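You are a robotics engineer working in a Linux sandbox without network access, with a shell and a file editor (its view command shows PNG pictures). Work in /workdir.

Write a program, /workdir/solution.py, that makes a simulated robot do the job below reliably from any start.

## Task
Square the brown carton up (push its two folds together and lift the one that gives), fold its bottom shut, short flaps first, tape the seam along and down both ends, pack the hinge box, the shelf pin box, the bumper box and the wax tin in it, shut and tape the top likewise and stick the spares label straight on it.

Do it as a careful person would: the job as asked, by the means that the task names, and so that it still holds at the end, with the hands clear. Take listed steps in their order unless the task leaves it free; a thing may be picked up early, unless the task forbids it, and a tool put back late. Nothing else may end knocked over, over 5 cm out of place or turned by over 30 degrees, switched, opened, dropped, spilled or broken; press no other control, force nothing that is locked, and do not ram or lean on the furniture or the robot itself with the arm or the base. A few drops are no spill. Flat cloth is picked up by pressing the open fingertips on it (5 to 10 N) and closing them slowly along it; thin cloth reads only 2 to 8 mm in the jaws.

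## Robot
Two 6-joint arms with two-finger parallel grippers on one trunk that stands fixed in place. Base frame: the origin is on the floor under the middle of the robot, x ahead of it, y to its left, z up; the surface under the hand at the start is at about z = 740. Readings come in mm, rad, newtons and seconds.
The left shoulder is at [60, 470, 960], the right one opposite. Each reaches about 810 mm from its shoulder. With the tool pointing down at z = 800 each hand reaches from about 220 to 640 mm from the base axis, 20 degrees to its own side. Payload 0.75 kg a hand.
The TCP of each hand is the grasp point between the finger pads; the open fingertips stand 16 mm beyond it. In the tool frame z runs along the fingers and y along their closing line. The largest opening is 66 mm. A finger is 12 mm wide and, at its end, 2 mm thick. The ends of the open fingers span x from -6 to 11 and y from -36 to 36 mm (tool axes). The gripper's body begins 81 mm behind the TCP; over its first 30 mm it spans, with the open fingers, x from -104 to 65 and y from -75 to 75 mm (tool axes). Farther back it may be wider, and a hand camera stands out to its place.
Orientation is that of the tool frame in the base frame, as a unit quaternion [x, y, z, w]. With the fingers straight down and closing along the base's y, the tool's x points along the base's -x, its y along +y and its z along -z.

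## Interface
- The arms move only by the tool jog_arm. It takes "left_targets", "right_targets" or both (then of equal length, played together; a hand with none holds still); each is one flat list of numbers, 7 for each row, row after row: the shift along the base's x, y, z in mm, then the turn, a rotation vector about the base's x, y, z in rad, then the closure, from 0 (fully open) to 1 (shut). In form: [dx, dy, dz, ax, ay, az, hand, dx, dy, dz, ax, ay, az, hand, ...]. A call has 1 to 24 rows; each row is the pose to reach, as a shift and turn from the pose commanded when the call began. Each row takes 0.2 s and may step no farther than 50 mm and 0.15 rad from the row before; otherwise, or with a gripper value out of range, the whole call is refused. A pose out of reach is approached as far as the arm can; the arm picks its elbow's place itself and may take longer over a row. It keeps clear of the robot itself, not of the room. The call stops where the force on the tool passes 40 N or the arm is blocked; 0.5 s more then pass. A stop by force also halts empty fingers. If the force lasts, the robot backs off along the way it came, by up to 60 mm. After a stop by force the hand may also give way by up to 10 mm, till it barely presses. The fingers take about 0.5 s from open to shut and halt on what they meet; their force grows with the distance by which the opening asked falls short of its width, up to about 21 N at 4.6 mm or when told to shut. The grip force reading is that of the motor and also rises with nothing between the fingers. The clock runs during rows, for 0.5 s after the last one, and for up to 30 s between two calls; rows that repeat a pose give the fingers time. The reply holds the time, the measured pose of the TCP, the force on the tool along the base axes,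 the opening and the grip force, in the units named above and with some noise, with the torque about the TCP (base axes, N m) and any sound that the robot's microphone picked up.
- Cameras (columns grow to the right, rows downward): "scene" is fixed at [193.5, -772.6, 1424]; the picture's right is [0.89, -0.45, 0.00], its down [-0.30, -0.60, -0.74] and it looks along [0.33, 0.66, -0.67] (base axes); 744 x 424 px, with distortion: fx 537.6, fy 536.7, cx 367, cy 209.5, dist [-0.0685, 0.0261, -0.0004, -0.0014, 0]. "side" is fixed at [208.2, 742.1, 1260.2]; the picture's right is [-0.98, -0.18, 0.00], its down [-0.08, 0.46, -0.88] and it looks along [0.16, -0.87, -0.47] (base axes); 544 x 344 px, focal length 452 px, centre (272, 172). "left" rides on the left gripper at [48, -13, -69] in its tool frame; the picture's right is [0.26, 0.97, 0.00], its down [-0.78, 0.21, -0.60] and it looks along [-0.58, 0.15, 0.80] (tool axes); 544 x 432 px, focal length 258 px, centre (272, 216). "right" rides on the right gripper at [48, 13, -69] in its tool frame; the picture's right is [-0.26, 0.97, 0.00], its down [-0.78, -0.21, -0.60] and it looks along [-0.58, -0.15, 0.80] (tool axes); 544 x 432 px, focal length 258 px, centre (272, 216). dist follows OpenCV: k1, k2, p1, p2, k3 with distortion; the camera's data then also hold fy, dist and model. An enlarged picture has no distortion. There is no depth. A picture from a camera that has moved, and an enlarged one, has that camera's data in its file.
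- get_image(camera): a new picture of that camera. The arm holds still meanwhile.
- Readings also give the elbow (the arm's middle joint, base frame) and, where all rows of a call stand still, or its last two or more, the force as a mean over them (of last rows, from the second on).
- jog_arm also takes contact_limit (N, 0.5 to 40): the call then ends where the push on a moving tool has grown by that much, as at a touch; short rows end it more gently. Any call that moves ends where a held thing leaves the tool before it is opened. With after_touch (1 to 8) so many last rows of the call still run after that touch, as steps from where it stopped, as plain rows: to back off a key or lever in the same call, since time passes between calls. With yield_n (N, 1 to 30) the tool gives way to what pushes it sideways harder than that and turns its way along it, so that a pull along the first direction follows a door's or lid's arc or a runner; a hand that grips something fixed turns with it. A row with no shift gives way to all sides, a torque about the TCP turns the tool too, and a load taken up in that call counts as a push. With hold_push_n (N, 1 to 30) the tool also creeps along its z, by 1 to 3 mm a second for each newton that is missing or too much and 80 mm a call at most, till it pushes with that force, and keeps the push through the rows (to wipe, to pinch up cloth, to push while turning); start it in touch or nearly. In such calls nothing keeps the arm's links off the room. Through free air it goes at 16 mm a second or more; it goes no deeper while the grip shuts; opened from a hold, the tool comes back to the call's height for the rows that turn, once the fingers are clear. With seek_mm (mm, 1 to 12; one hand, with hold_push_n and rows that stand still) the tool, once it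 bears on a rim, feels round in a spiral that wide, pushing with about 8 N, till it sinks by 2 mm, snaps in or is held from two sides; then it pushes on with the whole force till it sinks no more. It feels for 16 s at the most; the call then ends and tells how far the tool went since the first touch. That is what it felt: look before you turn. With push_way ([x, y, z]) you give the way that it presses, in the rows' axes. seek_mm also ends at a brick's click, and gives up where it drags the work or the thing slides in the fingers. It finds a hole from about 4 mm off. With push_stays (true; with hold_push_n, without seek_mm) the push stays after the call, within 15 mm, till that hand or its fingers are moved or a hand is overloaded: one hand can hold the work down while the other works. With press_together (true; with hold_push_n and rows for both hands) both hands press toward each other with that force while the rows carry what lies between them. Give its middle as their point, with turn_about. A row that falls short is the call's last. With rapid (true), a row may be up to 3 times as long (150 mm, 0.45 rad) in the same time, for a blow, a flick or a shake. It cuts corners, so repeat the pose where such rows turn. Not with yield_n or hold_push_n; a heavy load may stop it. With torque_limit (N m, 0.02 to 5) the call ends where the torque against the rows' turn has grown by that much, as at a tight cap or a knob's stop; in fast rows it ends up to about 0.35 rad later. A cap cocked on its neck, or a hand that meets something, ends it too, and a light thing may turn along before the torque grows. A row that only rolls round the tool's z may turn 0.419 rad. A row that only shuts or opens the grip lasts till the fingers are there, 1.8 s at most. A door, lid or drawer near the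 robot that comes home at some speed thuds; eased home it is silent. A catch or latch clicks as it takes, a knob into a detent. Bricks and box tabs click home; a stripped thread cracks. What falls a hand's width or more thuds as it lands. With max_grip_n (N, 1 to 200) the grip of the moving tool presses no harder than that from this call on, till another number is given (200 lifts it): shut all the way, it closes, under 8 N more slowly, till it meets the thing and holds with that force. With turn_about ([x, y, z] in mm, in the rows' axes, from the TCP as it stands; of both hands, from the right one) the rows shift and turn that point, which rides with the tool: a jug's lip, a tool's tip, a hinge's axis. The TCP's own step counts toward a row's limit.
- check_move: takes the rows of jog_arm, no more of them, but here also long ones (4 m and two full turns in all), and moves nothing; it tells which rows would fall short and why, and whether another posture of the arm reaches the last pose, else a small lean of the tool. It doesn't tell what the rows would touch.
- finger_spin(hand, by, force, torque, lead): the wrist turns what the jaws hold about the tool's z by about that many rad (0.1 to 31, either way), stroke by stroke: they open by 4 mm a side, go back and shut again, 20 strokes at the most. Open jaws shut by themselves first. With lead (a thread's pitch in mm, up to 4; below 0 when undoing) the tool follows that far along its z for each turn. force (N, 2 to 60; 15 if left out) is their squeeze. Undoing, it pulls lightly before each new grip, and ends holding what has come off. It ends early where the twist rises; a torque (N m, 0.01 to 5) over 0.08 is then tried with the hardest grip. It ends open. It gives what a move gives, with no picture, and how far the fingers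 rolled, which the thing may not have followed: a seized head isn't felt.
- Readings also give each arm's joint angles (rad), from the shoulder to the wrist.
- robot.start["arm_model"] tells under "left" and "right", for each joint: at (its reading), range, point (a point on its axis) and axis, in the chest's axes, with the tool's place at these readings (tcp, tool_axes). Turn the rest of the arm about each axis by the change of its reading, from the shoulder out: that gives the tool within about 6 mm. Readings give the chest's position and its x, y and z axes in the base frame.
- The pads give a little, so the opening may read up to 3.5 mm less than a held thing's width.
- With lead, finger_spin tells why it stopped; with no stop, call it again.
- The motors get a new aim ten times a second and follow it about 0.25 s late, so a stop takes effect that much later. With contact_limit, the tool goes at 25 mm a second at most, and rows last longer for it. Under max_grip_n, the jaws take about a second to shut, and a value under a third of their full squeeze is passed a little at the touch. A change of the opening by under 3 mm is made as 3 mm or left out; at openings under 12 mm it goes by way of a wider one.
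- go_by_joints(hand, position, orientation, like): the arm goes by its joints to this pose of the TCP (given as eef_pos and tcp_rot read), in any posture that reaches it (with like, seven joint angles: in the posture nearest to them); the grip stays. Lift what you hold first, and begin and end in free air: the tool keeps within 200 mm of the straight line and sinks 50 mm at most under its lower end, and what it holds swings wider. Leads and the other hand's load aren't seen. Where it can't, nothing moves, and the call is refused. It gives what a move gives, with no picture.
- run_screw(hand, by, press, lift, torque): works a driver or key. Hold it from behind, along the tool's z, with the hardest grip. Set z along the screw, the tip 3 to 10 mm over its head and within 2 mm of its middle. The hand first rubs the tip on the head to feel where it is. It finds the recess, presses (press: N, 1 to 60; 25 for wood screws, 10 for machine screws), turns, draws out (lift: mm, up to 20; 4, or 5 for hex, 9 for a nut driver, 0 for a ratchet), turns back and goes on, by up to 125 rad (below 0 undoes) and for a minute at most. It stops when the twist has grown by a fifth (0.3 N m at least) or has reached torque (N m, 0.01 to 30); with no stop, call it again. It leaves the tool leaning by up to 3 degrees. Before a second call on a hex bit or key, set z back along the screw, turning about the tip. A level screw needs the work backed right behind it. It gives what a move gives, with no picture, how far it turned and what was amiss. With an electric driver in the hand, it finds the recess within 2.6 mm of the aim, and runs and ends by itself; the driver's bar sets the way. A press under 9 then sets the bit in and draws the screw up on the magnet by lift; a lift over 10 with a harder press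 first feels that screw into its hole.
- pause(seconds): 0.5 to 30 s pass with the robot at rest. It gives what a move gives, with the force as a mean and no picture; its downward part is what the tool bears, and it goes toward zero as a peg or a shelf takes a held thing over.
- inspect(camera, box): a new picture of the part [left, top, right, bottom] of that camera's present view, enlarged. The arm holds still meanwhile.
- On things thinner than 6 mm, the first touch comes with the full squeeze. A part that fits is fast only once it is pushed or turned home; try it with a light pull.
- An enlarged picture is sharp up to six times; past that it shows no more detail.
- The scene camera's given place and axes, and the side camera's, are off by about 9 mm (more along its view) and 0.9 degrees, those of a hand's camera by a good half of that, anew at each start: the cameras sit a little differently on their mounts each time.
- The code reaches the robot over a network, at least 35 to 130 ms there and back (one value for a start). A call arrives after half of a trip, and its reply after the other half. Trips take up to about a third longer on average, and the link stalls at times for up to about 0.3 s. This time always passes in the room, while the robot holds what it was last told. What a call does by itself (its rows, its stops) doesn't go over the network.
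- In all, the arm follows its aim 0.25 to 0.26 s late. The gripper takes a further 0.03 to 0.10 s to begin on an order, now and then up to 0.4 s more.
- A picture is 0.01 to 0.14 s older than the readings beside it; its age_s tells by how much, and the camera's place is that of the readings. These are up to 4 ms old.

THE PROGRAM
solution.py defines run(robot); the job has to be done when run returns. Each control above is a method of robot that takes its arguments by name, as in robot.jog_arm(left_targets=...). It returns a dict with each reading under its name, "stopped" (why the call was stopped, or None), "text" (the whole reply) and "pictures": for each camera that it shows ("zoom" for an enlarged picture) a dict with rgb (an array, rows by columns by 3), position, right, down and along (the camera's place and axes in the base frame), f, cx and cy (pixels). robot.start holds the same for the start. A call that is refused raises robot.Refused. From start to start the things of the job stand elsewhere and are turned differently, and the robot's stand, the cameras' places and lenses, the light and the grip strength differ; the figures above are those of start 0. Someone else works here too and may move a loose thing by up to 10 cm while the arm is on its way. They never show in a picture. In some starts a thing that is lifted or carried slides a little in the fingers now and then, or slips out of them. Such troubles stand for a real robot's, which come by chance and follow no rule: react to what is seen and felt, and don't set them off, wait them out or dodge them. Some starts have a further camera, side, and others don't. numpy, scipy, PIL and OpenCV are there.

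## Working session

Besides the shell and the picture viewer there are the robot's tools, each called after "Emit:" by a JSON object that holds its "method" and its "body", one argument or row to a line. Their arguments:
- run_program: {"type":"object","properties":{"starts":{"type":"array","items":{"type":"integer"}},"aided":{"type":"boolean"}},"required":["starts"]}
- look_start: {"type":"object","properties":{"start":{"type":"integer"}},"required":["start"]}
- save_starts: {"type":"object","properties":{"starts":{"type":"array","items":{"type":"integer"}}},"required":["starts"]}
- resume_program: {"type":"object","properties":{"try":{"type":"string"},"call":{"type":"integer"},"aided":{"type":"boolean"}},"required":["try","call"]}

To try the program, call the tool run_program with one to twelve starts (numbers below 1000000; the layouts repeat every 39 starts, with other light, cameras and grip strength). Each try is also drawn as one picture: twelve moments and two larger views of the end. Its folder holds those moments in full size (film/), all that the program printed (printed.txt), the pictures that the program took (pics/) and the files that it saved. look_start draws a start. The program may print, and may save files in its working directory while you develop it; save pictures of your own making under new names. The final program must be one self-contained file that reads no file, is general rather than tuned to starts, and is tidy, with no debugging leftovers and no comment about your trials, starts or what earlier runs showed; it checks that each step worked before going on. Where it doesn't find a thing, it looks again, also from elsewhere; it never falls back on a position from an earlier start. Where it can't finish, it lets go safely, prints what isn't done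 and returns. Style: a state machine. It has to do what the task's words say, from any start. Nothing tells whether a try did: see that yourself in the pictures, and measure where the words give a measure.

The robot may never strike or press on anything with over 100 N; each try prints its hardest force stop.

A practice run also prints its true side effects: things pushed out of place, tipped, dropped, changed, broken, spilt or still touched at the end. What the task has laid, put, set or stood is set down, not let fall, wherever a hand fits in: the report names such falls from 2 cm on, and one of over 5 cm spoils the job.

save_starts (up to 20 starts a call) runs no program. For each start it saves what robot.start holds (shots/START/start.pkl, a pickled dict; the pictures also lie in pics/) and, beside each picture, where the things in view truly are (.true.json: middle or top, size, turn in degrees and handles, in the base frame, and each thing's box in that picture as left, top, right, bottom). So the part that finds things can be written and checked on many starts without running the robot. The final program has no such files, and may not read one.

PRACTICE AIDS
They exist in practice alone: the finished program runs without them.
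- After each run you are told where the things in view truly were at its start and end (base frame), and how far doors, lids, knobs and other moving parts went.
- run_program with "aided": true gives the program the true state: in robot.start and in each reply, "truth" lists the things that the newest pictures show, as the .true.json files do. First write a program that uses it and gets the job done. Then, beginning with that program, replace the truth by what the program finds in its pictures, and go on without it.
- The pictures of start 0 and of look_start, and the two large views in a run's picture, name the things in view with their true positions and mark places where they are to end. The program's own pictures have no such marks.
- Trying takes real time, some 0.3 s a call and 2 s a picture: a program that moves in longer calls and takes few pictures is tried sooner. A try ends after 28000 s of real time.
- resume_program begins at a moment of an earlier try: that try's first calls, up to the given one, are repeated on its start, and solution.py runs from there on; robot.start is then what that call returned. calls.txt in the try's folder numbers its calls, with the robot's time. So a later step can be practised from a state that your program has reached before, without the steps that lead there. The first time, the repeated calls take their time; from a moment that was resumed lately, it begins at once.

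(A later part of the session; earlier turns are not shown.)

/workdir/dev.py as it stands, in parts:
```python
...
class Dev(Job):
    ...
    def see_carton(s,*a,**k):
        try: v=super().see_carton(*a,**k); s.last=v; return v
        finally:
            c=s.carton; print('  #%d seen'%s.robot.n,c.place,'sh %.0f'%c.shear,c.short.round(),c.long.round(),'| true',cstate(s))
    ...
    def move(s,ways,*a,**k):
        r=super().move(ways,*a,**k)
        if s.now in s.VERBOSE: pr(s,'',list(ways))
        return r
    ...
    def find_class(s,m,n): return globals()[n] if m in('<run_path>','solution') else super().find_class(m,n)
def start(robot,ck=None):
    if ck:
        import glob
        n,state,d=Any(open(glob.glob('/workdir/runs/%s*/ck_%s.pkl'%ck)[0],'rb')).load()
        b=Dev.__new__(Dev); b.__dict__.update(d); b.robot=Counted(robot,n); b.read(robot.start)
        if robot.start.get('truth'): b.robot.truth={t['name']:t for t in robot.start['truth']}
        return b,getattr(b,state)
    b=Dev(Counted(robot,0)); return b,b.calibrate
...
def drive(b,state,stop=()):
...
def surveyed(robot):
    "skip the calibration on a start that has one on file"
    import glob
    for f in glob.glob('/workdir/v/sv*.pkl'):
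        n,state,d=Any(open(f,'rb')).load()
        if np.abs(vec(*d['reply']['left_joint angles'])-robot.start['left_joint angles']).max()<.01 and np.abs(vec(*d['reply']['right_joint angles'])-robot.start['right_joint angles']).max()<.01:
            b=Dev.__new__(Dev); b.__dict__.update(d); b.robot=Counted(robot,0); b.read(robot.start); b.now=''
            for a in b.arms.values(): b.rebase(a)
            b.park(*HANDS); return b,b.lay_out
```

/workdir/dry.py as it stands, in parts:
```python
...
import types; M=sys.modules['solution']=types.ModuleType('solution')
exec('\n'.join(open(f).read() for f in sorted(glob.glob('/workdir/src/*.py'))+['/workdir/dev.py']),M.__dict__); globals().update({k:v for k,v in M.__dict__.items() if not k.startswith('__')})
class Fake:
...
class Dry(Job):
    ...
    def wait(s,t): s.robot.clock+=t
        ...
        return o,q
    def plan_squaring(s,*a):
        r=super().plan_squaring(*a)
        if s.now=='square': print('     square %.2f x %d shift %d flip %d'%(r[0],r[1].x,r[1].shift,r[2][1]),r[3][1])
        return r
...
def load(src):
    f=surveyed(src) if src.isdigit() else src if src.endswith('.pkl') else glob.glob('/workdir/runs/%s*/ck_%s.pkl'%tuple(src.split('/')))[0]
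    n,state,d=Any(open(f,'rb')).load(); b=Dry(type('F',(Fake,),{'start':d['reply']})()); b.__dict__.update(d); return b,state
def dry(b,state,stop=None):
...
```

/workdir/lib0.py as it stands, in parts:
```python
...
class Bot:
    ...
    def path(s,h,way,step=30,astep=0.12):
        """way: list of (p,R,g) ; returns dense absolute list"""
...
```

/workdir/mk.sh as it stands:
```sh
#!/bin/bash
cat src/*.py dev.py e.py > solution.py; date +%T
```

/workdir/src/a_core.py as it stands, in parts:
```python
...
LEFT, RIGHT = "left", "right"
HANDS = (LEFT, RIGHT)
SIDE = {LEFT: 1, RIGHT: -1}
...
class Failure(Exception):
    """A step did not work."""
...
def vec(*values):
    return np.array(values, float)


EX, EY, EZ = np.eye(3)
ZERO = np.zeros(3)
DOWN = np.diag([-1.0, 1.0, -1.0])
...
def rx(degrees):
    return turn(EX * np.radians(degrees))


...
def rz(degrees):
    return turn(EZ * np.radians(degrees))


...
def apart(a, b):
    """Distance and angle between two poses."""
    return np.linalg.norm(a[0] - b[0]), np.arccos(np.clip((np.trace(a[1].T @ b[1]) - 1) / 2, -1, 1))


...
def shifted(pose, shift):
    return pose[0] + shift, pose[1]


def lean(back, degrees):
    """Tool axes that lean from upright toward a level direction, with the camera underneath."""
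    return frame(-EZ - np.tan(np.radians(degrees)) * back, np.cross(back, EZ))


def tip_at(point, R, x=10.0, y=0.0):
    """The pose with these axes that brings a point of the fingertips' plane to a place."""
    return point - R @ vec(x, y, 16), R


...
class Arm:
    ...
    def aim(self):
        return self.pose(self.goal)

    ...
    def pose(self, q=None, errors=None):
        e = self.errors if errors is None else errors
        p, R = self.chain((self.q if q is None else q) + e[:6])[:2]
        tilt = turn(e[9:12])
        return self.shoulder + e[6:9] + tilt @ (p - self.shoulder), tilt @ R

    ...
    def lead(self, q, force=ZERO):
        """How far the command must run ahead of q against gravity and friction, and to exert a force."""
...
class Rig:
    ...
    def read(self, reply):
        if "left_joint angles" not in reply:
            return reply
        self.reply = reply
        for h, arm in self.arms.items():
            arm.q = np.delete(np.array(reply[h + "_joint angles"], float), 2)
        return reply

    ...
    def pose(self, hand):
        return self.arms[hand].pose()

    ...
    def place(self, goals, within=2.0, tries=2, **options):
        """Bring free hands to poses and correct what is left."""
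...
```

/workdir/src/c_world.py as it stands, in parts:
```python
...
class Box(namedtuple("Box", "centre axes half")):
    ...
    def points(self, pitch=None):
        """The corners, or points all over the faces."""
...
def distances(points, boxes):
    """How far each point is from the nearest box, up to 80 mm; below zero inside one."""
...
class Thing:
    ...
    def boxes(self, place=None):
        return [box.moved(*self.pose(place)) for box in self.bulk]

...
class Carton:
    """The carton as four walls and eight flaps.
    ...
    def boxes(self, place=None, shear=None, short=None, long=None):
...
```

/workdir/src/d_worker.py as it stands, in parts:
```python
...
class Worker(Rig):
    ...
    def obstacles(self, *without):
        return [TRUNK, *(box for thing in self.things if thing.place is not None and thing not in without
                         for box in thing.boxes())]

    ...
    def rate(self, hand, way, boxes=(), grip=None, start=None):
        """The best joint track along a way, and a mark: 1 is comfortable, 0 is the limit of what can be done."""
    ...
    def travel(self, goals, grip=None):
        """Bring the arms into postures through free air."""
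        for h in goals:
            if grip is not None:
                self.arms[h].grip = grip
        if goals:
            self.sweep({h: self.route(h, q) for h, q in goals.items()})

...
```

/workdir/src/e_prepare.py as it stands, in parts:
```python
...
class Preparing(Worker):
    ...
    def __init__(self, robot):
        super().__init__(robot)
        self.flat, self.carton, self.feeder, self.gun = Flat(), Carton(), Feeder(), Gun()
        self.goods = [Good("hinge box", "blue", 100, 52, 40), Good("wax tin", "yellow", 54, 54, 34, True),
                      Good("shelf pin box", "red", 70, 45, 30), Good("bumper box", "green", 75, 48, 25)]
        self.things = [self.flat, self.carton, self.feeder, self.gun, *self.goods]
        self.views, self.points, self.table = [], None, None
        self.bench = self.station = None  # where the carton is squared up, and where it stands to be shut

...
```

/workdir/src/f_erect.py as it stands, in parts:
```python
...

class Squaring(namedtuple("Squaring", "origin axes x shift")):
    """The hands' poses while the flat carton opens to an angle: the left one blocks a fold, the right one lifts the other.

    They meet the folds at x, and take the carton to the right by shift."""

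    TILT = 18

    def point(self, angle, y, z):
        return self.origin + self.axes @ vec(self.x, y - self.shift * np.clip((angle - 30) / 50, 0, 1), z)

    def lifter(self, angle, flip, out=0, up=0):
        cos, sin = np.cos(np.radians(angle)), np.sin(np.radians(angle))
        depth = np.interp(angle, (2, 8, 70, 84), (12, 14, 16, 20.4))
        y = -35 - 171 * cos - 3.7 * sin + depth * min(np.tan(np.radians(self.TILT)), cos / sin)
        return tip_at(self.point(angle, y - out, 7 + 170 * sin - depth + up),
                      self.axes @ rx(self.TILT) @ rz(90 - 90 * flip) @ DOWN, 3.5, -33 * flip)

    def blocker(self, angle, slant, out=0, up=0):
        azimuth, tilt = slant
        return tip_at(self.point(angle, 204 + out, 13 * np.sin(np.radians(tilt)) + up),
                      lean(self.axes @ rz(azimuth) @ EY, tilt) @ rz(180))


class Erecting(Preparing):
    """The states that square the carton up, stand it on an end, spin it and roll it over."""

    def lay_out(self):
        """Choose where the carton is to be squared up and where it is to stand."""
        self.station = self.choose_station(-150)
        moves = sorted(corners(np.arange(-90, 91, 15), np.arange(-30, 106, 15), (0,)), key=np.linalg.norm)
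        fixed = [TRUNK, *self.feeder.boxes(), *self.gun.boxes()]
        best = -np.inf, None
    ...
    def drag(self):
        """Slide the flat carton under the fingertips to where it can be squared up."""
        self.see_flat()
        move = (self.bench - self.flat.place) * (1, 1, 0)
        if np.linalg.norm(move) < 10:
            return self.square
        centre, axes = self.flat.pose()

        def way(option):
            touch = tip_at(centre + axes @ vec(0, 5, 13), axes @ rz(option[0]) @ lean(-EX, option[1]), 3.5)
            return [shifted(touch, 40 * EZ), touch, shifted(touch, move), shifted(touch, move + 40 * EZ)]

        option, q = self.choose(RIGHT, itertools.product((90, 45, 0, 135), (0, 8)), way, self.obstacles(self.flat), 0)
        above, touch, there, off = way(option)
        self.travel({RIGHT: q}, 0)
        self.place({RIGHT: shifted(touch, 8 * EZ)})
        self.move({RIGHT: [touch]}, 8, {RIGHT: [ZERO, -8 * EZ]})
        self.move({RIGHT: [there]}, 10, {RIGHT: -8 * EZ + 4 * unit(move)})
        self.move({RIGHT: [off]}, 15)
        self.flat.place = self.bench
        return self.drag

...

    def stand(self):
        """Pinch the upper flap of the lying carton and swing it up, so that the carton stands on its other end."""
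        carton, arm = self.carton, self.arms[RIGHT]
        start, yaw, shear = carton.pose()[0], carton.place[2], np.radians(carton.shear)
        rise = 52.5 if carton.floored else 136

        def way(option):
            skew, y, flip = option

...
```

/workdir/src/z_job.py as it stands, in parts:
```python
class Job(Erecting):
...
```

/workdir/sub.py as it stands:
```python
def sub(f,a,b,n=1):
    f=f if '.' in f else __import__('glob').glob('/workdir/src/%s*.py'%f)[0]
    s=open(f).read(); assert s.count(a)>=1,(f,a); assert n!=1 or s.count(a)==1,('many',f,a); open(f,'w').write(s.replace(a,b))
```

```bash
cd /workdir
cat > /tmp/p.py <<'E'
import re
s=open('/workdir/src/f_erect.py').read()
a=s.index('class Squaring'); b=s.index('class Erecting')
s=s[:a]+'''class Squaring(namedtuple("Squaring", "origin axes x shift flip slant")):
    """The hands' poses while the flat carton opens to an angle: the left one blocks a fold, the right one lifts the other.

    They meet the folds at x, and take the carton to the right by shift."""

    TILT = 18

    def point(self, angle, y, z):
        return self.origin + self.axes @ vec(self.x, y - self.shift * np.clip((angle - 50) / 35, 0, 1), z)

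    def lifter(self, angle, out=0, up=0, depth=None):
        """One fingertip reaches below the top of the fold by depth; by default so far that the other comes to bear."""
        cos, sin = np.cos(np.radians(angle)), np.sin(np.radians(angle))
        depth = depth or np.interp(angle, (70, 84), (16, 20.4))
        y = -35 - 171 * cos - 3.7 * sin + depth * min(np.tan(np.radians(self.TILT)), cos / sin)
        return tip_at(self.point(angle, y - out, 7 + 170 * sin - depth + up),
                      self.axes @ rx(self.TILT) @ rz(90 - 90 * self.flip) @ DOWN, 3.5, -33 * self.flip)

    def blocker(self, angle, out=0, up=0):
        azimuth, tilt = self.slant
        return tip_at(self.point(angle, 204 + out, 13 * np.sin(np.radians(tilt)) + up),
                      lean(self.axes @ rz(azimuth) @ EY, tilt) @ rz(180))


'''+s[b:]
a=s.index('    def plan_squaring'); b=s.index('    def stand(')
s=s[:a]+'''    def plan_squaring(self, place, boxes, angle=2):
        """The mark of the best way to square the carton up at a place, that way, and the postures to begin in."""
        origin, axes = self.flat.pose(place)
        tube = Carton()
        for shift in (0, 30, 60, 90, 120):
            tube.place, tube.shear = vec(*(origin + axes @ vec(0, 146 - shift, 0))[:2], place[2]), 135
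            if min(distances(box.points(30), boxes).min() for box in tube.boxes()) > 12:
                break
        best = -np.inf, None, None
        for x in (-10, -25, 8):
            lifts = []
            for flip in (1, -1):
                plan = Squaring(origin, axes, x, shift, flip, None)
                way = [plan.lifter(angle, 12, 50), plan.lifter(angle, 12, 4), *map(plan.lifter, np.linspace(angle + 8, 135, 6))]
                lifts.append((*self.rate(RIGHT, way, boxes, 0), plan))
            lift_mark, lift, plan = max(lifts, key=lambda result: result[0])
            if lift_mark <= best[0]:
                continue
            for slant in ((0, 25), (20, 25), (0, 30), (20, 30), (35, 30), (20, 35), (35, 35)):
                plan = plan._replace(slant=slant)
                mark, block = self.rate(LEFT, [plan.blocker(0, 8, 50), plan.blocker(0, 8), plan.blocker(90)], boxes, 1)
                if min(lift_mark, mark) > max(best[0], -0.3):
                    best = min(lift_mark, mark), plan, {LEFT: block[0], RIGHT: lift[0]}
                if best[0] > 0.8:
                    return best
        return best

    def reach_folds(self, angle):
        """Set the left fingertips on the table beside one fold, with the right hand over the other."""
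        _, plan, postures = self.plan_squaring(self.flat.place if angle == 2 else self.bench,
                                               self.obstacles(self.flat, self.carton), angle)
        if not plan:
            raise Failure("the hands cannot get at the carton's folds")
        self.arms[LEFT].grip, self.arms[RIGHT].grip = 1, 0
        self.travel(postures)
        self.place({LEFT: plan.blocker(0, 8, 6), RIGHT: plan.lifter(angle, 12, 9 if angle == 2 else 0)})
        self.move({LEFT: [plan.blocker(0, 8)]}, 4, {LEFT: [ZERO, -8 * EZ]})
        return plan

    def push_folds(self, plan, stages, up=0, depth=None):
        """Go through stages: angle, gap, push along the carton, and how hard the left and the right hand press down."""
        along = plan.axes[:, 1]
        return self.move({LEFT: [plan.blocker(a, gap) for a, gap, *_ in stages[1:]],
                          RIGHT: [plan.lifter(a, gap, up, depth) for a, gap, *_ in stages[1:]]}, 7,
                         {LEFT: [-f * along - z * EZ for *_, f, z, _ in stages], RIGHT: [f * along - z * EZ for *_, f, _, z in stages]})

    def crack(self):
        """Push the folds together and lift the one that gives. Lying flat, it gives only to a push at mid thickness."""
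        plan = self.reach_folds(2)
        self.move({RIGHT: [plan.lifter(2, 12, 0, 12)]}, 4, {RIGHT: [ZERO, -5 * EZ]})
        up = self.pose(RIGHT)[0][2] - self.arms[RIGHT].aim[0][2] + (0, -1.5, 1.5, -3, 0.7)[self.failures["crack"] % 5]
        self.place({RIGHT: plan.lifter(2, 8, up, 3.5)}, 1, 3)
        give = max(abs(np.diff([arm.lead(arm.q, k * plan.axes[:, 1])[0] for k in (0, 1)])[0]) for arm in self.arms.values())
        push = min(16, 0.105 / give)
        stages = [(2, 8, 0, 8, 0), *((2, 0, f, 10, 0) for f in np.linspace(2, push, 5))]
        stopped = self.push_folds(plan, stages, up, 3.5)
        span = apart(*map(self.pose, HANDS))[0]
        stages = [stages[-1], *((a, 0, push, 10, 0) for a in (6, 10, 16)), (22, 0, 0.8 * push, 8, 0), (30, 0, 0.6 * push, 6, 0)]
        opened = not (stopped or self.push_folds(plan, stages, up, 3.5)) and 8 < span - apart(*map(self.pose, HANDS))[0] < 24
        stages = [stages[-1], *((a, 0, 7, 5, 0) for a in (40, 50, 60, 50, 40))] if opened else [(30, 0, 0, 3, 0)]
        self.push_folds(plan, [*stages, (30, 0, 3, 3, 0), *((a, 4, 0, 2, 0) for a in (22, 12, 5)[:1 if opened else 3])], up, 3.5)
        self.move({h: [shifted(self.pose(h), SIDE[h] * 20 * plan.axes[:, 1] + z * EZ) for z in (3, 60)] for h in HANDS})
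        if not opened:
            raise Failure("the carton does not open")
        self.carton.place, self.carton.shear = vec(*plan.point(0, 84 - 85 * np.cos(0.55), 0)[:2], self.flat.place[2]), 32
        self.flat.place = None
        return self.square

    def square(self):
        """Push on, and bend the walls so far past square that they spring back to square."""
        carton = self.carton
        self.see_carton(flaps=False)
        if carton.shear > 79:
            return self.stand
        self.bench = carton.place - rz(carton.place[2]) @ vec(0, 84 - 85 * np.cos(np.radians(carton.shear)), 0)
        plan = self.reach_folds(carton.shear)
        angles = np.linspace(carton.shear, 82, 8)
        self.push_folds(plan, [(angles[0], 8, 0, 8, 0), *((a, 0, 7, 5, 0) for a in angles), (87, 0, 6, 3, 7), (92, 0, 6, 3, 15)])
        self.move({LEFT: [plan.blocker(90, 25, 25), plan.blocker(90, 90, 90), plan.blocker(90, 170, 200)]})
        self.move({RIGHT: [plan.lifter(a) for a in range(99, 135, 7)]}, 10, {RIGHT: 5 * plan.axes[:, 1] - 14 * EZ})
        self.wait(10)
        self.move({RIGHT: [plan.lifter(a, 0, 4) for a in range(127, 70, -7)]}, 12, free=False)
        self.move({RIGHT: [plan.lifter(72, 15, 20), plan.lifter(72, 20, 70)]})
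        carton.place, carton.shear = vec(*plan.point(90, 75, 0)[:2], carton.place[2]), 84
        return self.square

'''+s[b:]
s=s.replace("            return self.square\n        centre, axes = self.flat.pose()","            return self.crack\n        centre, axes = self.flat.pose()")
open('/workdir/src/f_erect.py','w').write(s)
E
python3 /tmp/p.py
python3 - <<'E'
import sys; sys.path.insert(0,'/workdir')
from sub import sub
sub('e_','        self.bench = self.station = None','        self.failures = Counter()\n        self.bench = self.station = None')
sub('/workdir/dev.py',"b.read(robot.start)\n        if robot","b.read(robot.start); defaults(b)\n        if robot")
sub('/workdir/dev.py',"b.read(robot.start); b.now=''","b.read(robot.start); b.now=''; defaults(b)")
sub('/workdir/dev.py',"def start(robot,ck=None):","""def defaults(b):
    f=Job(type('R',(),{'start':b.reply})())
    for k,v in f.__dict__.items(): b.__dict__.setdefault(k,v)
    for n in ('carton','gun','feeder'):
        for k,v in getattr(f,n).__dict__.items(): getattr(b,n).__dict__.setdefault(k,v)
def start(robot,ck=None):""")
sub('/workdir/dry.py',"b.__dict__.update(d); return b,state","b.__dict__.update(d); defaults(b); return b,state")
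sub('/workdir/dry.py',"""if s.now=='square': print('     square %.2f x %d shift %d flip %d'%(r[0],r[1].x,r[1].shift,r[2][1]),r[3][1])""","""if s.now!='lay_out' and r[1]: print('     square %.2f'%r[0],r[1][2:])""")
E
cat > e.py <<'E'
def run(robot):
    Dev.VERBOSE=('crack','square')
    drive(*surveyed(robot),stop=('fold_short',))
E
python3 dry.py 0,1,7,9,17,31 -q && ./mk.sh
```

```text
===== 0
     flat [ 463. -180.    0.] move [0. 0. 0.] station [ 383. -150.]
     square 0.67 (-25, 30, 1, (0, 25))
     square 0.65 (8, 30, 1, (0, 25))
===== 1
     flat [ 361. -284.   -0.] move [0. 0. 0.] station [ 350. -150.]
     square 0.97 (-10, 30, 1, (0, 25))
     square 0.96 (-10, 30, 1, (0, 25))
===== 7
     flat [ 399. -187.    9.] move [0. 0. 0.] station [ 379. -150.]
     square 0.98 (-10, 0, 1, (0, 25))
     square 0.96 (-10, 0, 1, (0, 25))
===== 9
     flat [ 371. -140.   -2.] move [0. 0. 0.] station [ 350. -150.]
     square 0.96 (-10, 0, 1, (0, 25))
     square 0.96 (-10, 0, 1, (0, 25))
===== 17
     flat [ 387. -220.  -23.] move [0. 0. 0.] station [ 350. -150.]
     square 0.97 (-10, 0, 1, (20, 25))
     square 0.96 (-10, 0, -1, (20, 25))
===== 31
     flat [ 485. -316.   -3.] move [-75.  30.   0.] station [ 350. -150.]
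     square 0.56 (-10, 60, 1, (20, 35))
     square 0.62 (-25, 60, 1, (20, 30))
10:48:19
```

Emit:
{"method": "run_program", "body": {
  "starts": [0,17],
  "aided": true
}}

```text
start 0: the program ran to its end; ended at 152 s after 76 calls; force stops 0; side effects: none; picture: runs/087_start0/film.png
truly, at the start (base frame, mm): brown carton middle [460.0, -98.0, 742.0], turned -90.0 degrees; hinge box middle [367.0, 90.0, 760.0], turned -70.0 degrees; brown carton inside top [415.0, -98.0, 828.0], turned -90.0 degrees; shelf pin box middle [328.0, 222.0, 755.0], turned 138.0 degrees; bumper box middle [453.0, 215.0, 752.0], turned 140.0 degrees; wax tin middle [465.0, 92.0, 757.0], turned -99.0 degrees; spares label middle [605.0, 142.0, 815.0], turned -90.0 degrees; brown carton back bottom flap middle [366.0, -268.0, 752.0], turned to 0.0 degrees (shut 90.0, open 0.0); brown carton front bottom flap middle [366.0, -98.0, 742.0], turned to 0.0 degrees (shut 90.0, open 0.0); brown carton back wall middle [460.0, -268.0, 752.0], turned to 178.0 degrees (shut 90.0, open 0.0); brown carton left bottom flap middle [370.0, -63.0, 749.0], turned to 0.0 degrees (shut 90.0, open 0.0); brown carton right bottom flap middle [370.0, -303.0, 745.0], turned to -0.0 degrees (shut 90.0, open 0.0); brown carton left wall middle [460.0, -63.0, 749.0], turned to 2.0 degrees (shut 90.0, open 0.0); brown carton right wall middle [460.0, -303.0, 745.0], turned to 2.0 degrees (shut 90.0, open 0.0); brown carton back top flap middle [554.0, -268.0, 752.0], turned to 0.0 degrees (shut 90.0, open 0.0); brown carton front top flap middle [554.0, -98.0, 742.0], turned to 0.0 degrees (shut 90.0, open 0.0)
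truly, at the end (base frame, mm): brown carton middle [294.0, -147.0, 876.0], turned -91.0 degrees; hinge box middle [400.0, 152.0, 760.0], turned 149.0 degrees; brown carton inside top [380.0, -148.0, 921.0], turned -91.0 degrees; shelf pin box middle [328.0, 222.0, 755.0], turned 138.0 degrees; bumper box middle [453.0, 215.0, 752.0], turned 140.0 degrees; wax tin middle [489.0, 286.0, 757.0], turned -99.0 degrees; spares label middle [605.0, 142.0, 815.0], turned -90.0 degrees; brown carton left bottom flap middle [382.0, -29.0, 966.0], turned to 0.0 degrees (shut 90.0, open 0.0); brown carton right bottom flap middle [379.0, -273.0, 966.0], turned to -0.0 degrees (shut 90.0, open 0.0); brown carton front bottom flap middle [294.0, -147.0, 970.0], turned to 0.3 degrees (shut 90.0, open 0.0); brown carton left wall middle [382.0, -29.0, 876.0], turned to 87.9 degrees (shut 90.0, open 0.0); brown carton right wall middle [379.0, -273.0, 876.0], turned to 87.9 degrees (shut 90.0, open 0.0); brown carton back bottom flap middle [466.0, -155.0, 970.0], turned to 0.9 degrees (shut 90.0, open 0.0); brown carton back wall middle [467.0, -155.0, 876.0], turned to 92.1 degrees (shut 90.0, open 0.0); brown carton left top flap middle [382.0, -29.0, 787.0], turned to 0.0 degrees (shut 90.0, open 0.0); brown carton right top flap middle [379.0, -273.0, 787.0], turned to -0.0 degrees (shut 90.0, open 0.0)
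truly, parts that move: brown carton back bottom flap turns from 90 (shut) to 0 (open) degrees: 0 at the start, -2.3 to 0.9 on the way, 0.9 at the end; brown carton front bottom flap turns from 90 (shut) to 0 (open) degrees: 0 at the start, 0 to 0.3 on the way, 0.3 at the end; brown carton back wall turns from 90 (shut) to 0 (open) degrees: 178 at the start, 45 to 178 on the way, 92.1 at the end; brown carton left bottom flap turns from 90 (shut) to 0 (open) degrees: 0 at the start, 0 to 0 on the way, 0 at the end; brown carton right bottom flap turns from 90 (shut) to 0 (open) degrees: -0 at the start, -0 to -0 on the way, -0 at the end; brown carton left wall turns from 90 (shut) to 0 (open) degrees: 2 at the start, 2 to 135 on the way, 87.9 at the end; brown carton right wall turns from 90 (shut) to 0 (open) degrees: 2 at the start, 2 to 135 on the way, 87.9 at the end; brown carton back top flap turns from 90 (shut) to 0 (open) degrees: 0 at the start, 0 to 0.1 on the way, 0.1 at the end
== #1 t=3 cpu 0 lay_out
   flat [463, -180, 0] err [3.1 2.7] 0 | label feeder [629.  148.9  -1.9] | tape [481, -527, 10] err [6.9 2.4] 0 | hinge [369, 91, 111] err [2.2 1.4] 1 | wax [470, 94, 0] err [4.9 1.9] 0 | shelf [328, 224, 139] err [0.3 2. ] 1 | bumper [454, 218, 141] err [0.9 3.2] 1 front 273.0
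   station [ 383. -150.] bench [ 463.1 -180.3    0.4]
== #1 t=3 cpu 0 clear
  #3 confirm True wax [468, 96, 0] err [3.1 4.4] 0
== #16 t=24 cpu 1 clear
  #18 confirm True hinge [369, 93, 111] err [1.9 2.6] 1
== #30 t=46 cpu 2 clear
== #30 t=46 cpu 2 drag
== #33 t=51 cpu 2 crack
  #35  l[435, 49, 761] F[-5, 4, 2] r[444, -366, 772] F[0, 0, 3] c[460, -183, 747] y0.0 lw=2 
  #36  l[434, 49, 756] F[-9, 10, 12] c[460, -183, 747] y0.0 lw=2 
  #37  r[446, -367, 767] F[0, 0, 10] c[460, -183, 747] y0.0 lw=2 
  #38  r[446, -367, 775] F[1, -1, -4] c[460, -183, 747] y0.0 lw=2 
  #39  r[445, -365, 776] F[0, 0, -3] c[460, -183, 747] y0.0 lw=2 
  #40  l[437, 43, 756] F[1, 21, 13] r[445, -355, 777] F[2, -16, 0] c[460, -180, 748] y0.2 lw=2 
  #41  l[438, 43, 756] F[-4, 16, 8] r[443, -333, 857] F[0, -10, -1] c[459, -169, 787] y0.0 lw=30 
  #43  l[431, 36, 756] F[4, -6, -2] r[444, -351, 836] F[1, 0, 2] c[456, -182, 775] y0.9 lw=22 
  #44  l[432, 54, 811] F[0, 0, -4] r[443, -374, 895] F[0, 0, -3] c[456, -184, 764] y1.0 lw=14 
== #44 t=74 cpu 3 square
  #48 seen [ 459.4 -184.4    1.2] sh 16 [0. 0.] [0. 0.] | true c[456, -184, 764] y1.0 lw=14
  #51  l[462, 41, 763] F[-3, 2, 3] r[472, -366, 801] F[2, 0, 2] c[456, -184, 764] y1.0 lw=14 
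  #52  r[474, -367, 801] F[-6, -1, 2] c[456, -184, 764] y1.0 lw=14 
  #53  l[462, 43, 755] F[-5, 5, 8] c[456, -184, 764] y1.0 lw=14 
  #55  l[464, 7, 756] F[-12, 21, 7] r[476, -235, 925] F[-7, -16, 13] c[456, -142, 831] y0.9 lw=89 
  #56  l[459, 175, 953] F[7, -4, -1] c[453, -126, 828] y0.5 lw=98 
  #57  r[461, -120, 874] F[-7, -8, 9] c[454, -70, 804] y0.5 lw=135 
  #59  r[472, -263, 922] F[6, 3, 2] c[456, -131, 829] y0.7 lw=89 
  #60  r[472, -283, 986] F[0, 1, -3] c[456, -132, 829] y0.7 lw=89 
== #60 t=120 cpu 3 square
  #63 seen [ 459.9 -128.3    1. ] sh 88 [0. 0.] [0. 0.] | true c[456, -132, 829] y0.7 lw=89
== #63 t=126 cpu 4 stand
  #76 seen [ 383.  -148.    -1.5] sh 88 [24.  8.] [0. 1.] | true c[380, -151, 876] y-0.7 lw=88
== #76 t=152 cpu 5 fold_short

start 17: the program ran to its end; ended at 134 s after 66 calls; force stops 0; side effects: none; picture: runs/087_start17/film.png
truly, at the start (base frame, mm): brown carton middle [423.0, -142.0, 742.0], turned -113.0 degrees; hinge box middle [375.0, 111.0, 760.0], turned 97.0 degrees; brown carton inside top [382.0, -124.0, 828.0], turned -113.0 degrees; shelf pin box middle [288.0, 243.0, 755.0], turned 89.0 degrees; bumper box middle [384.0, 278.0, 752.0], turned 110.0 degrees; wax tin middle [497.0, 197.0, 757.0], turned -62.0 degrees; spares label middle [609.0, 106.0, 815.0], turned -63.0 degrees; brown carton left bottom flap middle [354.0, -74.0, 749.0], turned to 0.0 degrees (shut 90.0, open 0.0); brown carton front bottom flap middle [336.0, -105.0, 742.0], turned to 0.0 degrees (shut 90.0, open 0.0); label feeder middle [632.0, 118.0, 777.0], turned -63.0 degrees; brown carton back bottom flap middle [270.0, -261.0, 752.0], turned to 0.0 degrees (shut 90.0, open 0.0); brown carton left wall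 middle [436.0, -109.0, 749.0], turned to 2.0 degrees (shut 90.0, open 0.0); brown carton right bottom flap middle [260.0, -295.0, 745.0], turned to -0.0 degrees (shut 90.0, open 0.0); brown carton back wall middle [356.0, -298.0, 752.0], turned to 178.0 degrees (shut 90.0, open 0.0); brown carton right wall middle [342.0, -330.0, 745.0], turned to 2.0 degrees (shut 90.0, open 0.0); brown carton left top flap middle [519.0, -144.0, 749.0], turned to 0.0 degrees (shut 90.0, open 0.0)
truly, at the end (base frame, mm): brown carton middle [267.0, -145.0, 876.0], turned -90.0 degrees; hinge box middle [372.0, 157.0, 760.0], turned 90.0 degrees; brown carton inside top [353.0, -144.0, 921.0], turned -90.0 degrees; shelf pin box middle [288.0, 243.0, 755.0], turned 89.0 degrees; bumper box middle [384.0, 278.0, 752.0], turned 110.0 degrees; wax tin middle [497.0, 197.0, 757.0], turned -62.0 degrees; spares label middle [609.0, 106.0, 815.0], turned -63.0 degrees; brown carton left bottom flap middle [353.0, -27.0, 966.0], turned to 0.0 degrees (shut 90.0, open 0.0); brown carton right bottom flap middle [354.0, -271.0, 966.0], turned to -0.0 degrees (shut 90.0, open 0.0); brown carton front bottom flap middle [267.0, -145.0, 970.0], turned to 0.2 degrees (shut 90.0, open 0.0); brown carton left wall middle [353.0, -27.0, 876.0], turned to 86.7 degrees (shut 90.0, open 0.0); brown carton right wall middle [354.0, -271.0, 876.0], turned to 86.7 degrees (shut 90.0, open 0.0); brown carton back bottom flap middle [440.0, -153.0, 970.0], turned to 0.1 degrees (shut 90.0, open 0.0); brown carton back wall middle [440.0, -153.0, 876.0], turned to 93.3 degrees (shut 90.0, open 0.0); brown carton left top flap middle [353.0, -27.0, 787.0], turned to 0.0 degrees (shut 90.0, open 0.0);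 brown carton right top flap middle [354.0, -271.0, 787.0], turned to -0.0 degrees (shut 90.0, open 0.0)
truly, parts that move: brown carton left bottom flap turns from 90 (shut) to 0 (open) degrees: 0 at the start, 0 to 0 on the way, 0 at the end; brown carton front bottom flap turns from 90 (shut) to 0 (open) degrees: 0 at the start, 0 to 0.2 on the way, 0.2 at the end; brown carton back bottom flap turns from 90 (shut) to 0 (open) degrees: 0 at the start, -2.5 to 0.5 on the way, 0.1 at the end; brown carton left wall turns from 90 (shut) to 0 (open) degrees: 2 at the start, 2 to 135 on the way, 86.7 at the end; brown carton right bottom flap turns from 90 (shut) to 0 (open) degrees: -0 at the start, -0 to -0 on the way, -0 at the end; brown carton back wall turns from 90 (shut) to 0 (open) degrees: 178 at the start, 45 to 178 on the way, 93.3 at the end; brown carton right wall turns from 90 (shut) to 0 (open) degrees: 2 at the start, 2 to 135 on the way, 86.7 at the end; brown carton left top flap turns from 90 (shut) to 0 (open) degrees: 0 at the start, 0 to 0 on the way, 0 at the end
 -505, -2] err [-3.   1.6] 0 | hinge [373, 112, 97] err [-2.1  1. ] 0 | wax [498, 198, 0] err [0.6 0.6] 0 | shelf [285, 245, 88] err [-2.8  1.7] -0 | bumper [381, 279, 111] err [-2.8  1.1] 1 front 217.0
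   station [ 350. -150.] bench [ 387.4 -219.7  -22.9]
== #1 t=3 cpu 0 clear
  #3 confirm True hinge [373, 111, 97] err [-1.8  0.4] 0
== #16 t=22 cpu 2 clear
== #16 t=22 cpu 2 drag
== #19 t=26 cpu 2 crack
  #21  l[458, -5, 758] F[-9, 7, 3] r[307, -389, 771] F[1, 0, 2] c[389, -220, 747] y-23.0 lw=2 
  #22  l[457, -3, 755] F[10, -10, -4] c[389, -220, 747] y-23.0 lw=2 
  #23  l[461, -2, 761] F[-2, 1, -4] c[389, -220, 747] y-23.0 lw=2 
  #24  l[462, -4, 756] F[-1, 0, 3] c[389, -220, 747] y-23.0 lw=2 
  #25  r[306, -389, 768] F[-2, -1, 15] c[389, -220, 747] y-23.0 lw=2 
  #26  r[307, -388, 777] F[-1, 0, -3] c[389, -220, 747] y-23.0 lw=2 
  #27  r[306, -388, 776] F[-3, 0, 3] c[389, -220, 747] y-23.0 lw=2 
  #28  r[309, -389, 776] F[2, 2, 0] c[389, -220, 747] y-23.0 lw=2 
  #29  r[308, -388, 776] F[3, 0, -4] c[389, -220, 747] y-23.0 lw=2 
  #30  l[458, -11, 754] F[2, 16, 5] r[310, -379, 775] F[-7, -11, 5] c[390, -219, 746] y-22.9 lw=2 
  #31  l[458, -13, 755] F[10, 1, 1] r[317, -360, 855] F[-4, -7, -4] c[393, -212, 786] y-23.3 lw=30 
  #33  l[458, -9, 754] F[9, -11, -4] r[314, -374, 832] F[1, 1, 3] c[390, -220, 764] y-22.9 lw=14 
  #34  l[467, 8, 813] F[-1, 1, -3] r[305, -395, 894] F[0, -1, -4] c[390, -220, 764] y-22.9 lw=14 
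== #34 t=54 cpu 2 square
  #37 seen [ 386.5 -221.   -22.9] sh 15 [0. 0.] [0. 0.] | true c[390, -220, 764] y-22.9 lw=14
  #39  l[462, -5, 758] F[-2, 2, 2] r[309, -387, 803] F[2, 0, 4] c[390, -220, 764] y-22.9 lw=14 
  #40  l[459, -7, 758] F[10, -10, -5] c[390, -220, 764] y-22.9 lw=14 
  #41  l[460, -8, 763] F[-3, 2, -2] c[390, -220, 764] y-22.9 lw=14 
  #42  l[460, -7, 756] F[-2, 3, 1] c[390, -220, 764] y-22.9 lw=14 
  #44  l[456, -14, 755] F[5, 6, 0] r[377, -229, 922] F[-13, -16, 13] c[424, -151, 830] y-23.0 lw=95 
  #45  l[523, 145, 954] F[-1, -1, -3] c[424, -149, 830] y-23.1 
  #46  r[411, -136, 872] F[-7, -8, 9] c[448, -93, 804] y-22.5 lw=135 
  #48  r[358, -273, 922] F[4, 4, 3] c[426, -149, 829] y-22.2 lw=88 
  #49  r[348, -292, 986] F[0, 0, -3] c[426, -150, 829] y-22.4 lw=87 
== #49 t=101 cpu 3 square
  #52 seen [ 422.6 -148.9  -22.4] sh 86 [0. 0.] [0. 0.] | true c[426, -150, 829] y-22.4 lw=87
== #52 t=106 cpu 4 stand
  #66 seen [ 352.  -147.5    0. ] sh 86 [2. 2.] [1. 2.] | true c[354, -149, 876] y0.2 lw=87
== #66 t=133 cpu 5 fold_short
```

```bash
cd /workdir
for n in 046 064 047 048; do echo "#### $n"; sed -n '/^def run/,$p' runs/${n}_start0/solution.py; echo "--- printed"; cut -c1-200 runs/${n}_start0/printed.txt | tail -22; done
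```

```text
#### 046
def run(robot):
    b=Dev(robot,(.85,.85))
    c,Y=b.walls()
    def fold(h,a,r=50,off=0):
        s=SIDE[h]; t=np.radians(a); beta=np.interp(a,[0,90,140,175],[50,35,18,0 if h==Rt else 15])
        R=Y@rx(-s*beta)@rz(-s*90)@DOWN
        p=c+Y@V(0,s*(122-r*np.sin(t)+(3+off)*np.cos(t)),46+r*np.cos(t)+(3+off)*np.sin(t))
        return p-R@V(10,0,16),R
    def arc(a0,a1,step=15,hs=HANDS):
        n=int(np.ceil(abs(a1-a0)/step)); b.move({h:[fold(h,a) for a in np.linspace(a0,a1,n+1)[1:]] for h in hs},step=12,free=False); b.pr(a1)
    arc(40,150); b.read(robot.pause(seconds=15)); arc(150,50); b.read(robot.pause(seconds=5)); b.pr('later')
    for i in range(2): arc(50,150); arc(150,50)
    arc(50,160); arc(160,170); arc(170,185); arc(185,50)
--- printed
150 l[366, -19, 910] F[1, -3, 4] r[368, -190, 904] F[-4, 0, 2] C[282, -104, 876] y-89 t90 lBf=137 lw=88 rBf=142 
50 l[369, -16, 978] F[6, -7, 0] r[370, -196, 977] F[5, 4, 0] C[282, -104, 876] y-89 t90 lBf=83 lw=88 rBf=86 
later l[368, -15, 977] F[4, -5, -1] r[369, -197, 977] F[4, 3, -1] C[282, -104, 876] y-89 t90 lBf=83 lw=88 rBf=86 
150 l[366, -18, 907] F[2, -4, 3] r[368, -191, 904] F[-4, -1, 1] C[283, -103, 876] y-89 t90 lBf=140 lw=88 rBf=144 
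50 l[367, -16, 977] F[5, -7, -1] r[370, -197, 977] F[4, 2, -1] C[283, -103, 876] y-89 t90 lBf=83 lw=88 rBf=87 
150 l[367, -18, 910] F[0, 0, 3] r[368, -191, 902] F[-4, 0, 2] C[283, -103, 876] y-89 t90 lBf=138 lw=88 rBf=145 
50 l[368, -15, 977] F[5, -8, 0] r[370, -196, 976] F[6, 4, 0] C[283, -103, 876] y-89 t90 lBf=83 lw=88 rBf=87 
160 l[364, -14, 901] F[4, -10, 0] r[369, -196, 898] F[-4, -2, 1] C[283, -103, 876] y-89 t90 lBf=148 lw=88 rBf=154 
170 l[362, -7, 899] F[5, -12, 0] r[368, -201, 895] F[-4, 0, 0] C[282, -100, 876] y-89 t90 lBf=153 lw=88 rBf=165 
185 l[355, -5, 902] F[6, -21, 0] r[364, -199, 894] F[4, 18, 4] C[277, -99, 876] y-88 t90 lBf=152 lw=88 rBf=166 
50 l[369, -16, 978] F[6, -8, 1] r[370, -196, 977] F[4, 3, -1] C[279, -100, 876] y-89 t90 lBf=90 lw=89 rBf=97 
#### 064
def run(robot):
    b=Dev(robot,(.2,.5))
    c,Y=b.walls()
    def fold(h,a,r=50,off=0):
        s=SIDE[h]; t=np.radians(a); beta=np.interp(a,[0,90,140],[50,35,22])
        R=Y@rx(-s*beta)@rz(-s*90)@DOWN
        p=c+Y@V(0,s*(122-r*np.sin(t)+(3+off)*np.cos(t)),46+r*np.cos(t)+(3+off)*np.sin(t))
        return p-R@V(np.interp(a,[20,60],[-6,10]),0,16),R
    b.move({Rt:[(b.pose(Rt)[0]+V(0,-30,30),b.pose(Rt)[1])]})
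    G={}
    for h in HANDS:
        m,Q=b.arms[h].plan([fold(h,a) for a in range(-20,150,10)]); b.arms[h].grip=.85
        p,R=fold(h,0,off=40); G[h]=b.arms[h].track([(p+V(0,0,80),R)],Q[0])[0]
    b.sweep(G); b.place({h:fold(h,0,off=12) for h in HANDS}); b.pr('at')
    def arc(a0,a1,step=15):
        n=int(np.ceil(abs(a1-a0)/step)); b.move({h:[fold(h,a) for a in np.linspace(a0,a1,n+1)[1:]] for h in HANDS},step=12,free=False); b.pr(a1,[])
    def wait(t): b.read(robot.pause(seconds=t)); b.pr('w%d'%t,[])
    arc(0,133); arc(133,45)
    for t in (10,20,30):
        arc(45,133); wait(t); arc(133,45)
    arc(45,133); wait(30); wait(30); arc(133,45); wait(30)
--- printed
at l[373, 53, 978] F[1, -1, 2] r[371, -253, 977] F[0, -1, 2] C[285, -92, 876] y-90 t90 lw=86 
133 C[286, -94, 876] y-90 t90 lBf=122 lw=88 rBf=128 
45 C[286, -94, 876] y-90 t90 lBf=64 lw=88 rBf=66 
133 C[288, -94, 876] y-90 t90 lBf=124 lw=88 rBf=128 
w10 C[288, -94, 876] y-90 t90 lBf=124 lw=88 rBf=128 
45 C[288, -94, 876] y-90 t90 lBf=74 lw=88 rBf=77 
133 C[288, -94, 876] y-90 t90 lBf=124 lw=88 rBf=128 
w20 C[288, -94, 876] y-90 t90 lBf=124 lw=88 rBf=128 
45 C[288, -94, 876] y-90 t90 lBf=75 lw=88 rBf=78 
133 C[289, -94, 876] y-90 t90 lBf=123 lw=88 rBf=128 
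w30 C[289, -94, 876] y-90 t90 lBf=123 lw=88 rBf=128 
45 C[289, -94, 876] y-90 t90 lBf=75 lw=88 rBf=78 
133 C[289, -94, 876] y-90 t90 lBf=124 lw=88 rBf=129 
w30 C[289, -94, 876] y-90 t90 lBf=124 lw=88 rBf=128 
w30 C[289, -94, 876] y-90 t90 lBf=124 lw=88 rBf=128 
45 C[289, -94, 876] y-90 t90 lBf=75 lw=88 rBf=78 
w30 C[289, -94, 876] y-90 t90 lBf=75 lw=88 rBf=78 
#### 047
def run(robot):
    b=Dev(robot,(.85,.85))
    c,Y=b.walls(); N={L:-1,Rt:1}
    def fold(h,a,off=0,dy=0):
        s=SIDE[h]; t=np.radians(a); r=np.interp(a,[0,60,90],[74,70,62]); g=np.radians(np.interp(a,[0,45,90],[28,20,8]))
        R=lean(Y@V(N[h]*np.sin(g),s*np.cos(g),0),55)
        p=c+Y@V(N[h]*(87-r*np.sin(t)+(2+off+5*np.cos(t))*np.cos(t)),dy,50.5+r*np.cos(t)+(2+off)*np.sin(t))
        return p-R@V(np.interp(a,[20,60],[3,10]),0,16),R
    b.move({h:[(b.pose(h)[0]+V(0,SIDE[h]*30,70),b.pose(h)[1])] for h in HANDS})
    G={}
    for h in HANDS:
        m,Q=b.arms[h].plan([fold(h,a) for a in range(0,100,10)]); print(h,m,Q[0],Q[-1],fold(h,0)[1][:,0])
        p,R=fold(h,0,off=15,dy=SIDE[h]*20); G[h]=b.arms[h].track([(p+V(0,0,70),R)],Q[0])[0]
    b.sweep(G); b.place({h:fold(h,0,off=12) for h in HANDS}); b.pr('at')
    def arc(a0,a1,step=15):
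        n=int(np.ceil(abs(a1-a0)/step)); b.move({h:[fold(h,a) for a in np.linspace(a0,a1,n+1)[1:]] for h in HANDS},step=12,free=False); b.pr(a1)
    for a in range(0,90,15): arc(a,a+15)
    b.pic('scene'); b.pic('side'); b.pic(L); b.pic(Rt)
--- printed
left 0.1359807230337072 [ 1.3  0.3  1.6 -0.5  0.3  0.6] [ 1.   0.5  1.5  1.1  0.4 -1.3] [-0.3  0.5 -0.8]
right 0.470467383101403 [ 0.4  0.7  1.   1.   1.6 -1.7] [ 0.5  0.3  1.8  1.2  1.  -1.9] [ 0.3 -0.5 -0.8]
at l[258, -91, 1011] F[2, -6, 0] r[479, -108, 1011] F[1, 0, 2] C[279, -100, 876] y-89 t90 ftf=2 lBf=90 lw=89 rBf=97 
15 l[272, -97, 1012] F[-7, 6, 0] r[455, -117, 1005] F[13, 4, -2] C[274, -108, 876] y-88 t89 bBf=7 fBf=8 lBf=90 lw=88 rBf=97 
30 l[280, -101, 1010] F[-10, 7, 2] r[442, -121, 1001] F[15, 3, 0] C[268, -113, 876] y-89 t90 bBf=14 fBf=16 ftf=2 lBf=90 lw=90 rBf=97 
45 l[295, -103, 1000] F[-9, 5, 1] r[427, -123, 996] F[14, 0, 3] C[264, -115, 876] y-91 t90 bBf=25 fBf=35 ftf=3 lBf=90 lw=92 rBf=97 
60 l[313, -103, 987] F[-11, 6, 3] r[415, -122, 987] F[10, -2, 5] C[266, -115, 876] y-91 t90 bBf=42 btf=2 fBf=53 lBf=90 lw=92 rBf=97 
75 l[324, -102, 975] F[-8, 6, 4] r[400, -112, 970] F[7, 2, 4] C[269, -115, 876] y-90 t90 bBf=66 btf=2 fBf=65 lBf=90 lw=92 rBf=97 
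90 l[338, -95, 958] F[-3, 4, 4] r[395, -109, 951] F[2, 0, 6] C[271, -114, 876] y-90 t90 bBf=84 btf=3 fBf=82 lBf=90 lw=92 rBf=97 
#### 048
def run(robot):
    b=Dev(robot,(.85,.85))
    c,Y=b.walls()
    def tip(h,x,y,z,g=0):
        R=lean(Y@V(np.sin(np.radians(g)),SIDE[h]*np.cos(np.radians(g)),0),55)
        return c+Y@V(x,y,z)-R@V(10,0,16),R
    b.move({L:[tip(L,-25,40,54)],Rt:[tip(Rt,30,-30,49)]},step=12,free=False); b.pr('apart')
    b.arms[L].grip=0
    b.move({L:[tip(L,0,60,54)]},step=8,free=False); b.pr('open')
    b.move({L:[tip(L,0,70,50)]},step=8,free=False); b.pr('down')
    b.move({Rt:[tip(Rt,30,-80,130)]}); b.pr('off')
    print(b.truth.get('red tape gun'))
    b.pic('scene'); b.pic('side')
--- printed
apart l[337, -63, 947] F[3, -5, 6] r[385, -144, 946] F[3, 3, 10] C[270, -114, 876] y-90 t90 bBf=90 btf=3 fBf=90 lBf=90 lw=92 rBf=97 
open l[361, -42, 947] F[0, 0, 6] r[385, -144, 946] F[4, 2, 9] C[270, -114, 876] y-90 t90 bBf=90 btf=3 fBf=90 lBf=90 lw=92 rBf=97 
down l[363, -34, 946] F[3, -4, 9] r[385, -144, 946] F[3, 2, 9] C[270, -114, 876] y-90 t90 bBf=90 btf=3 fBf=90 lBf=90 lw=92 rBf=97 
off l[362, -34, 947] F[2, -4, 9] r[383, -197, 1011] F[0, 0, -3] C[270, -114, 876] y-90 t90 bBf=90 btf=3 fBf=90 lBf=90 lw=92 rBf=97 
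None
```

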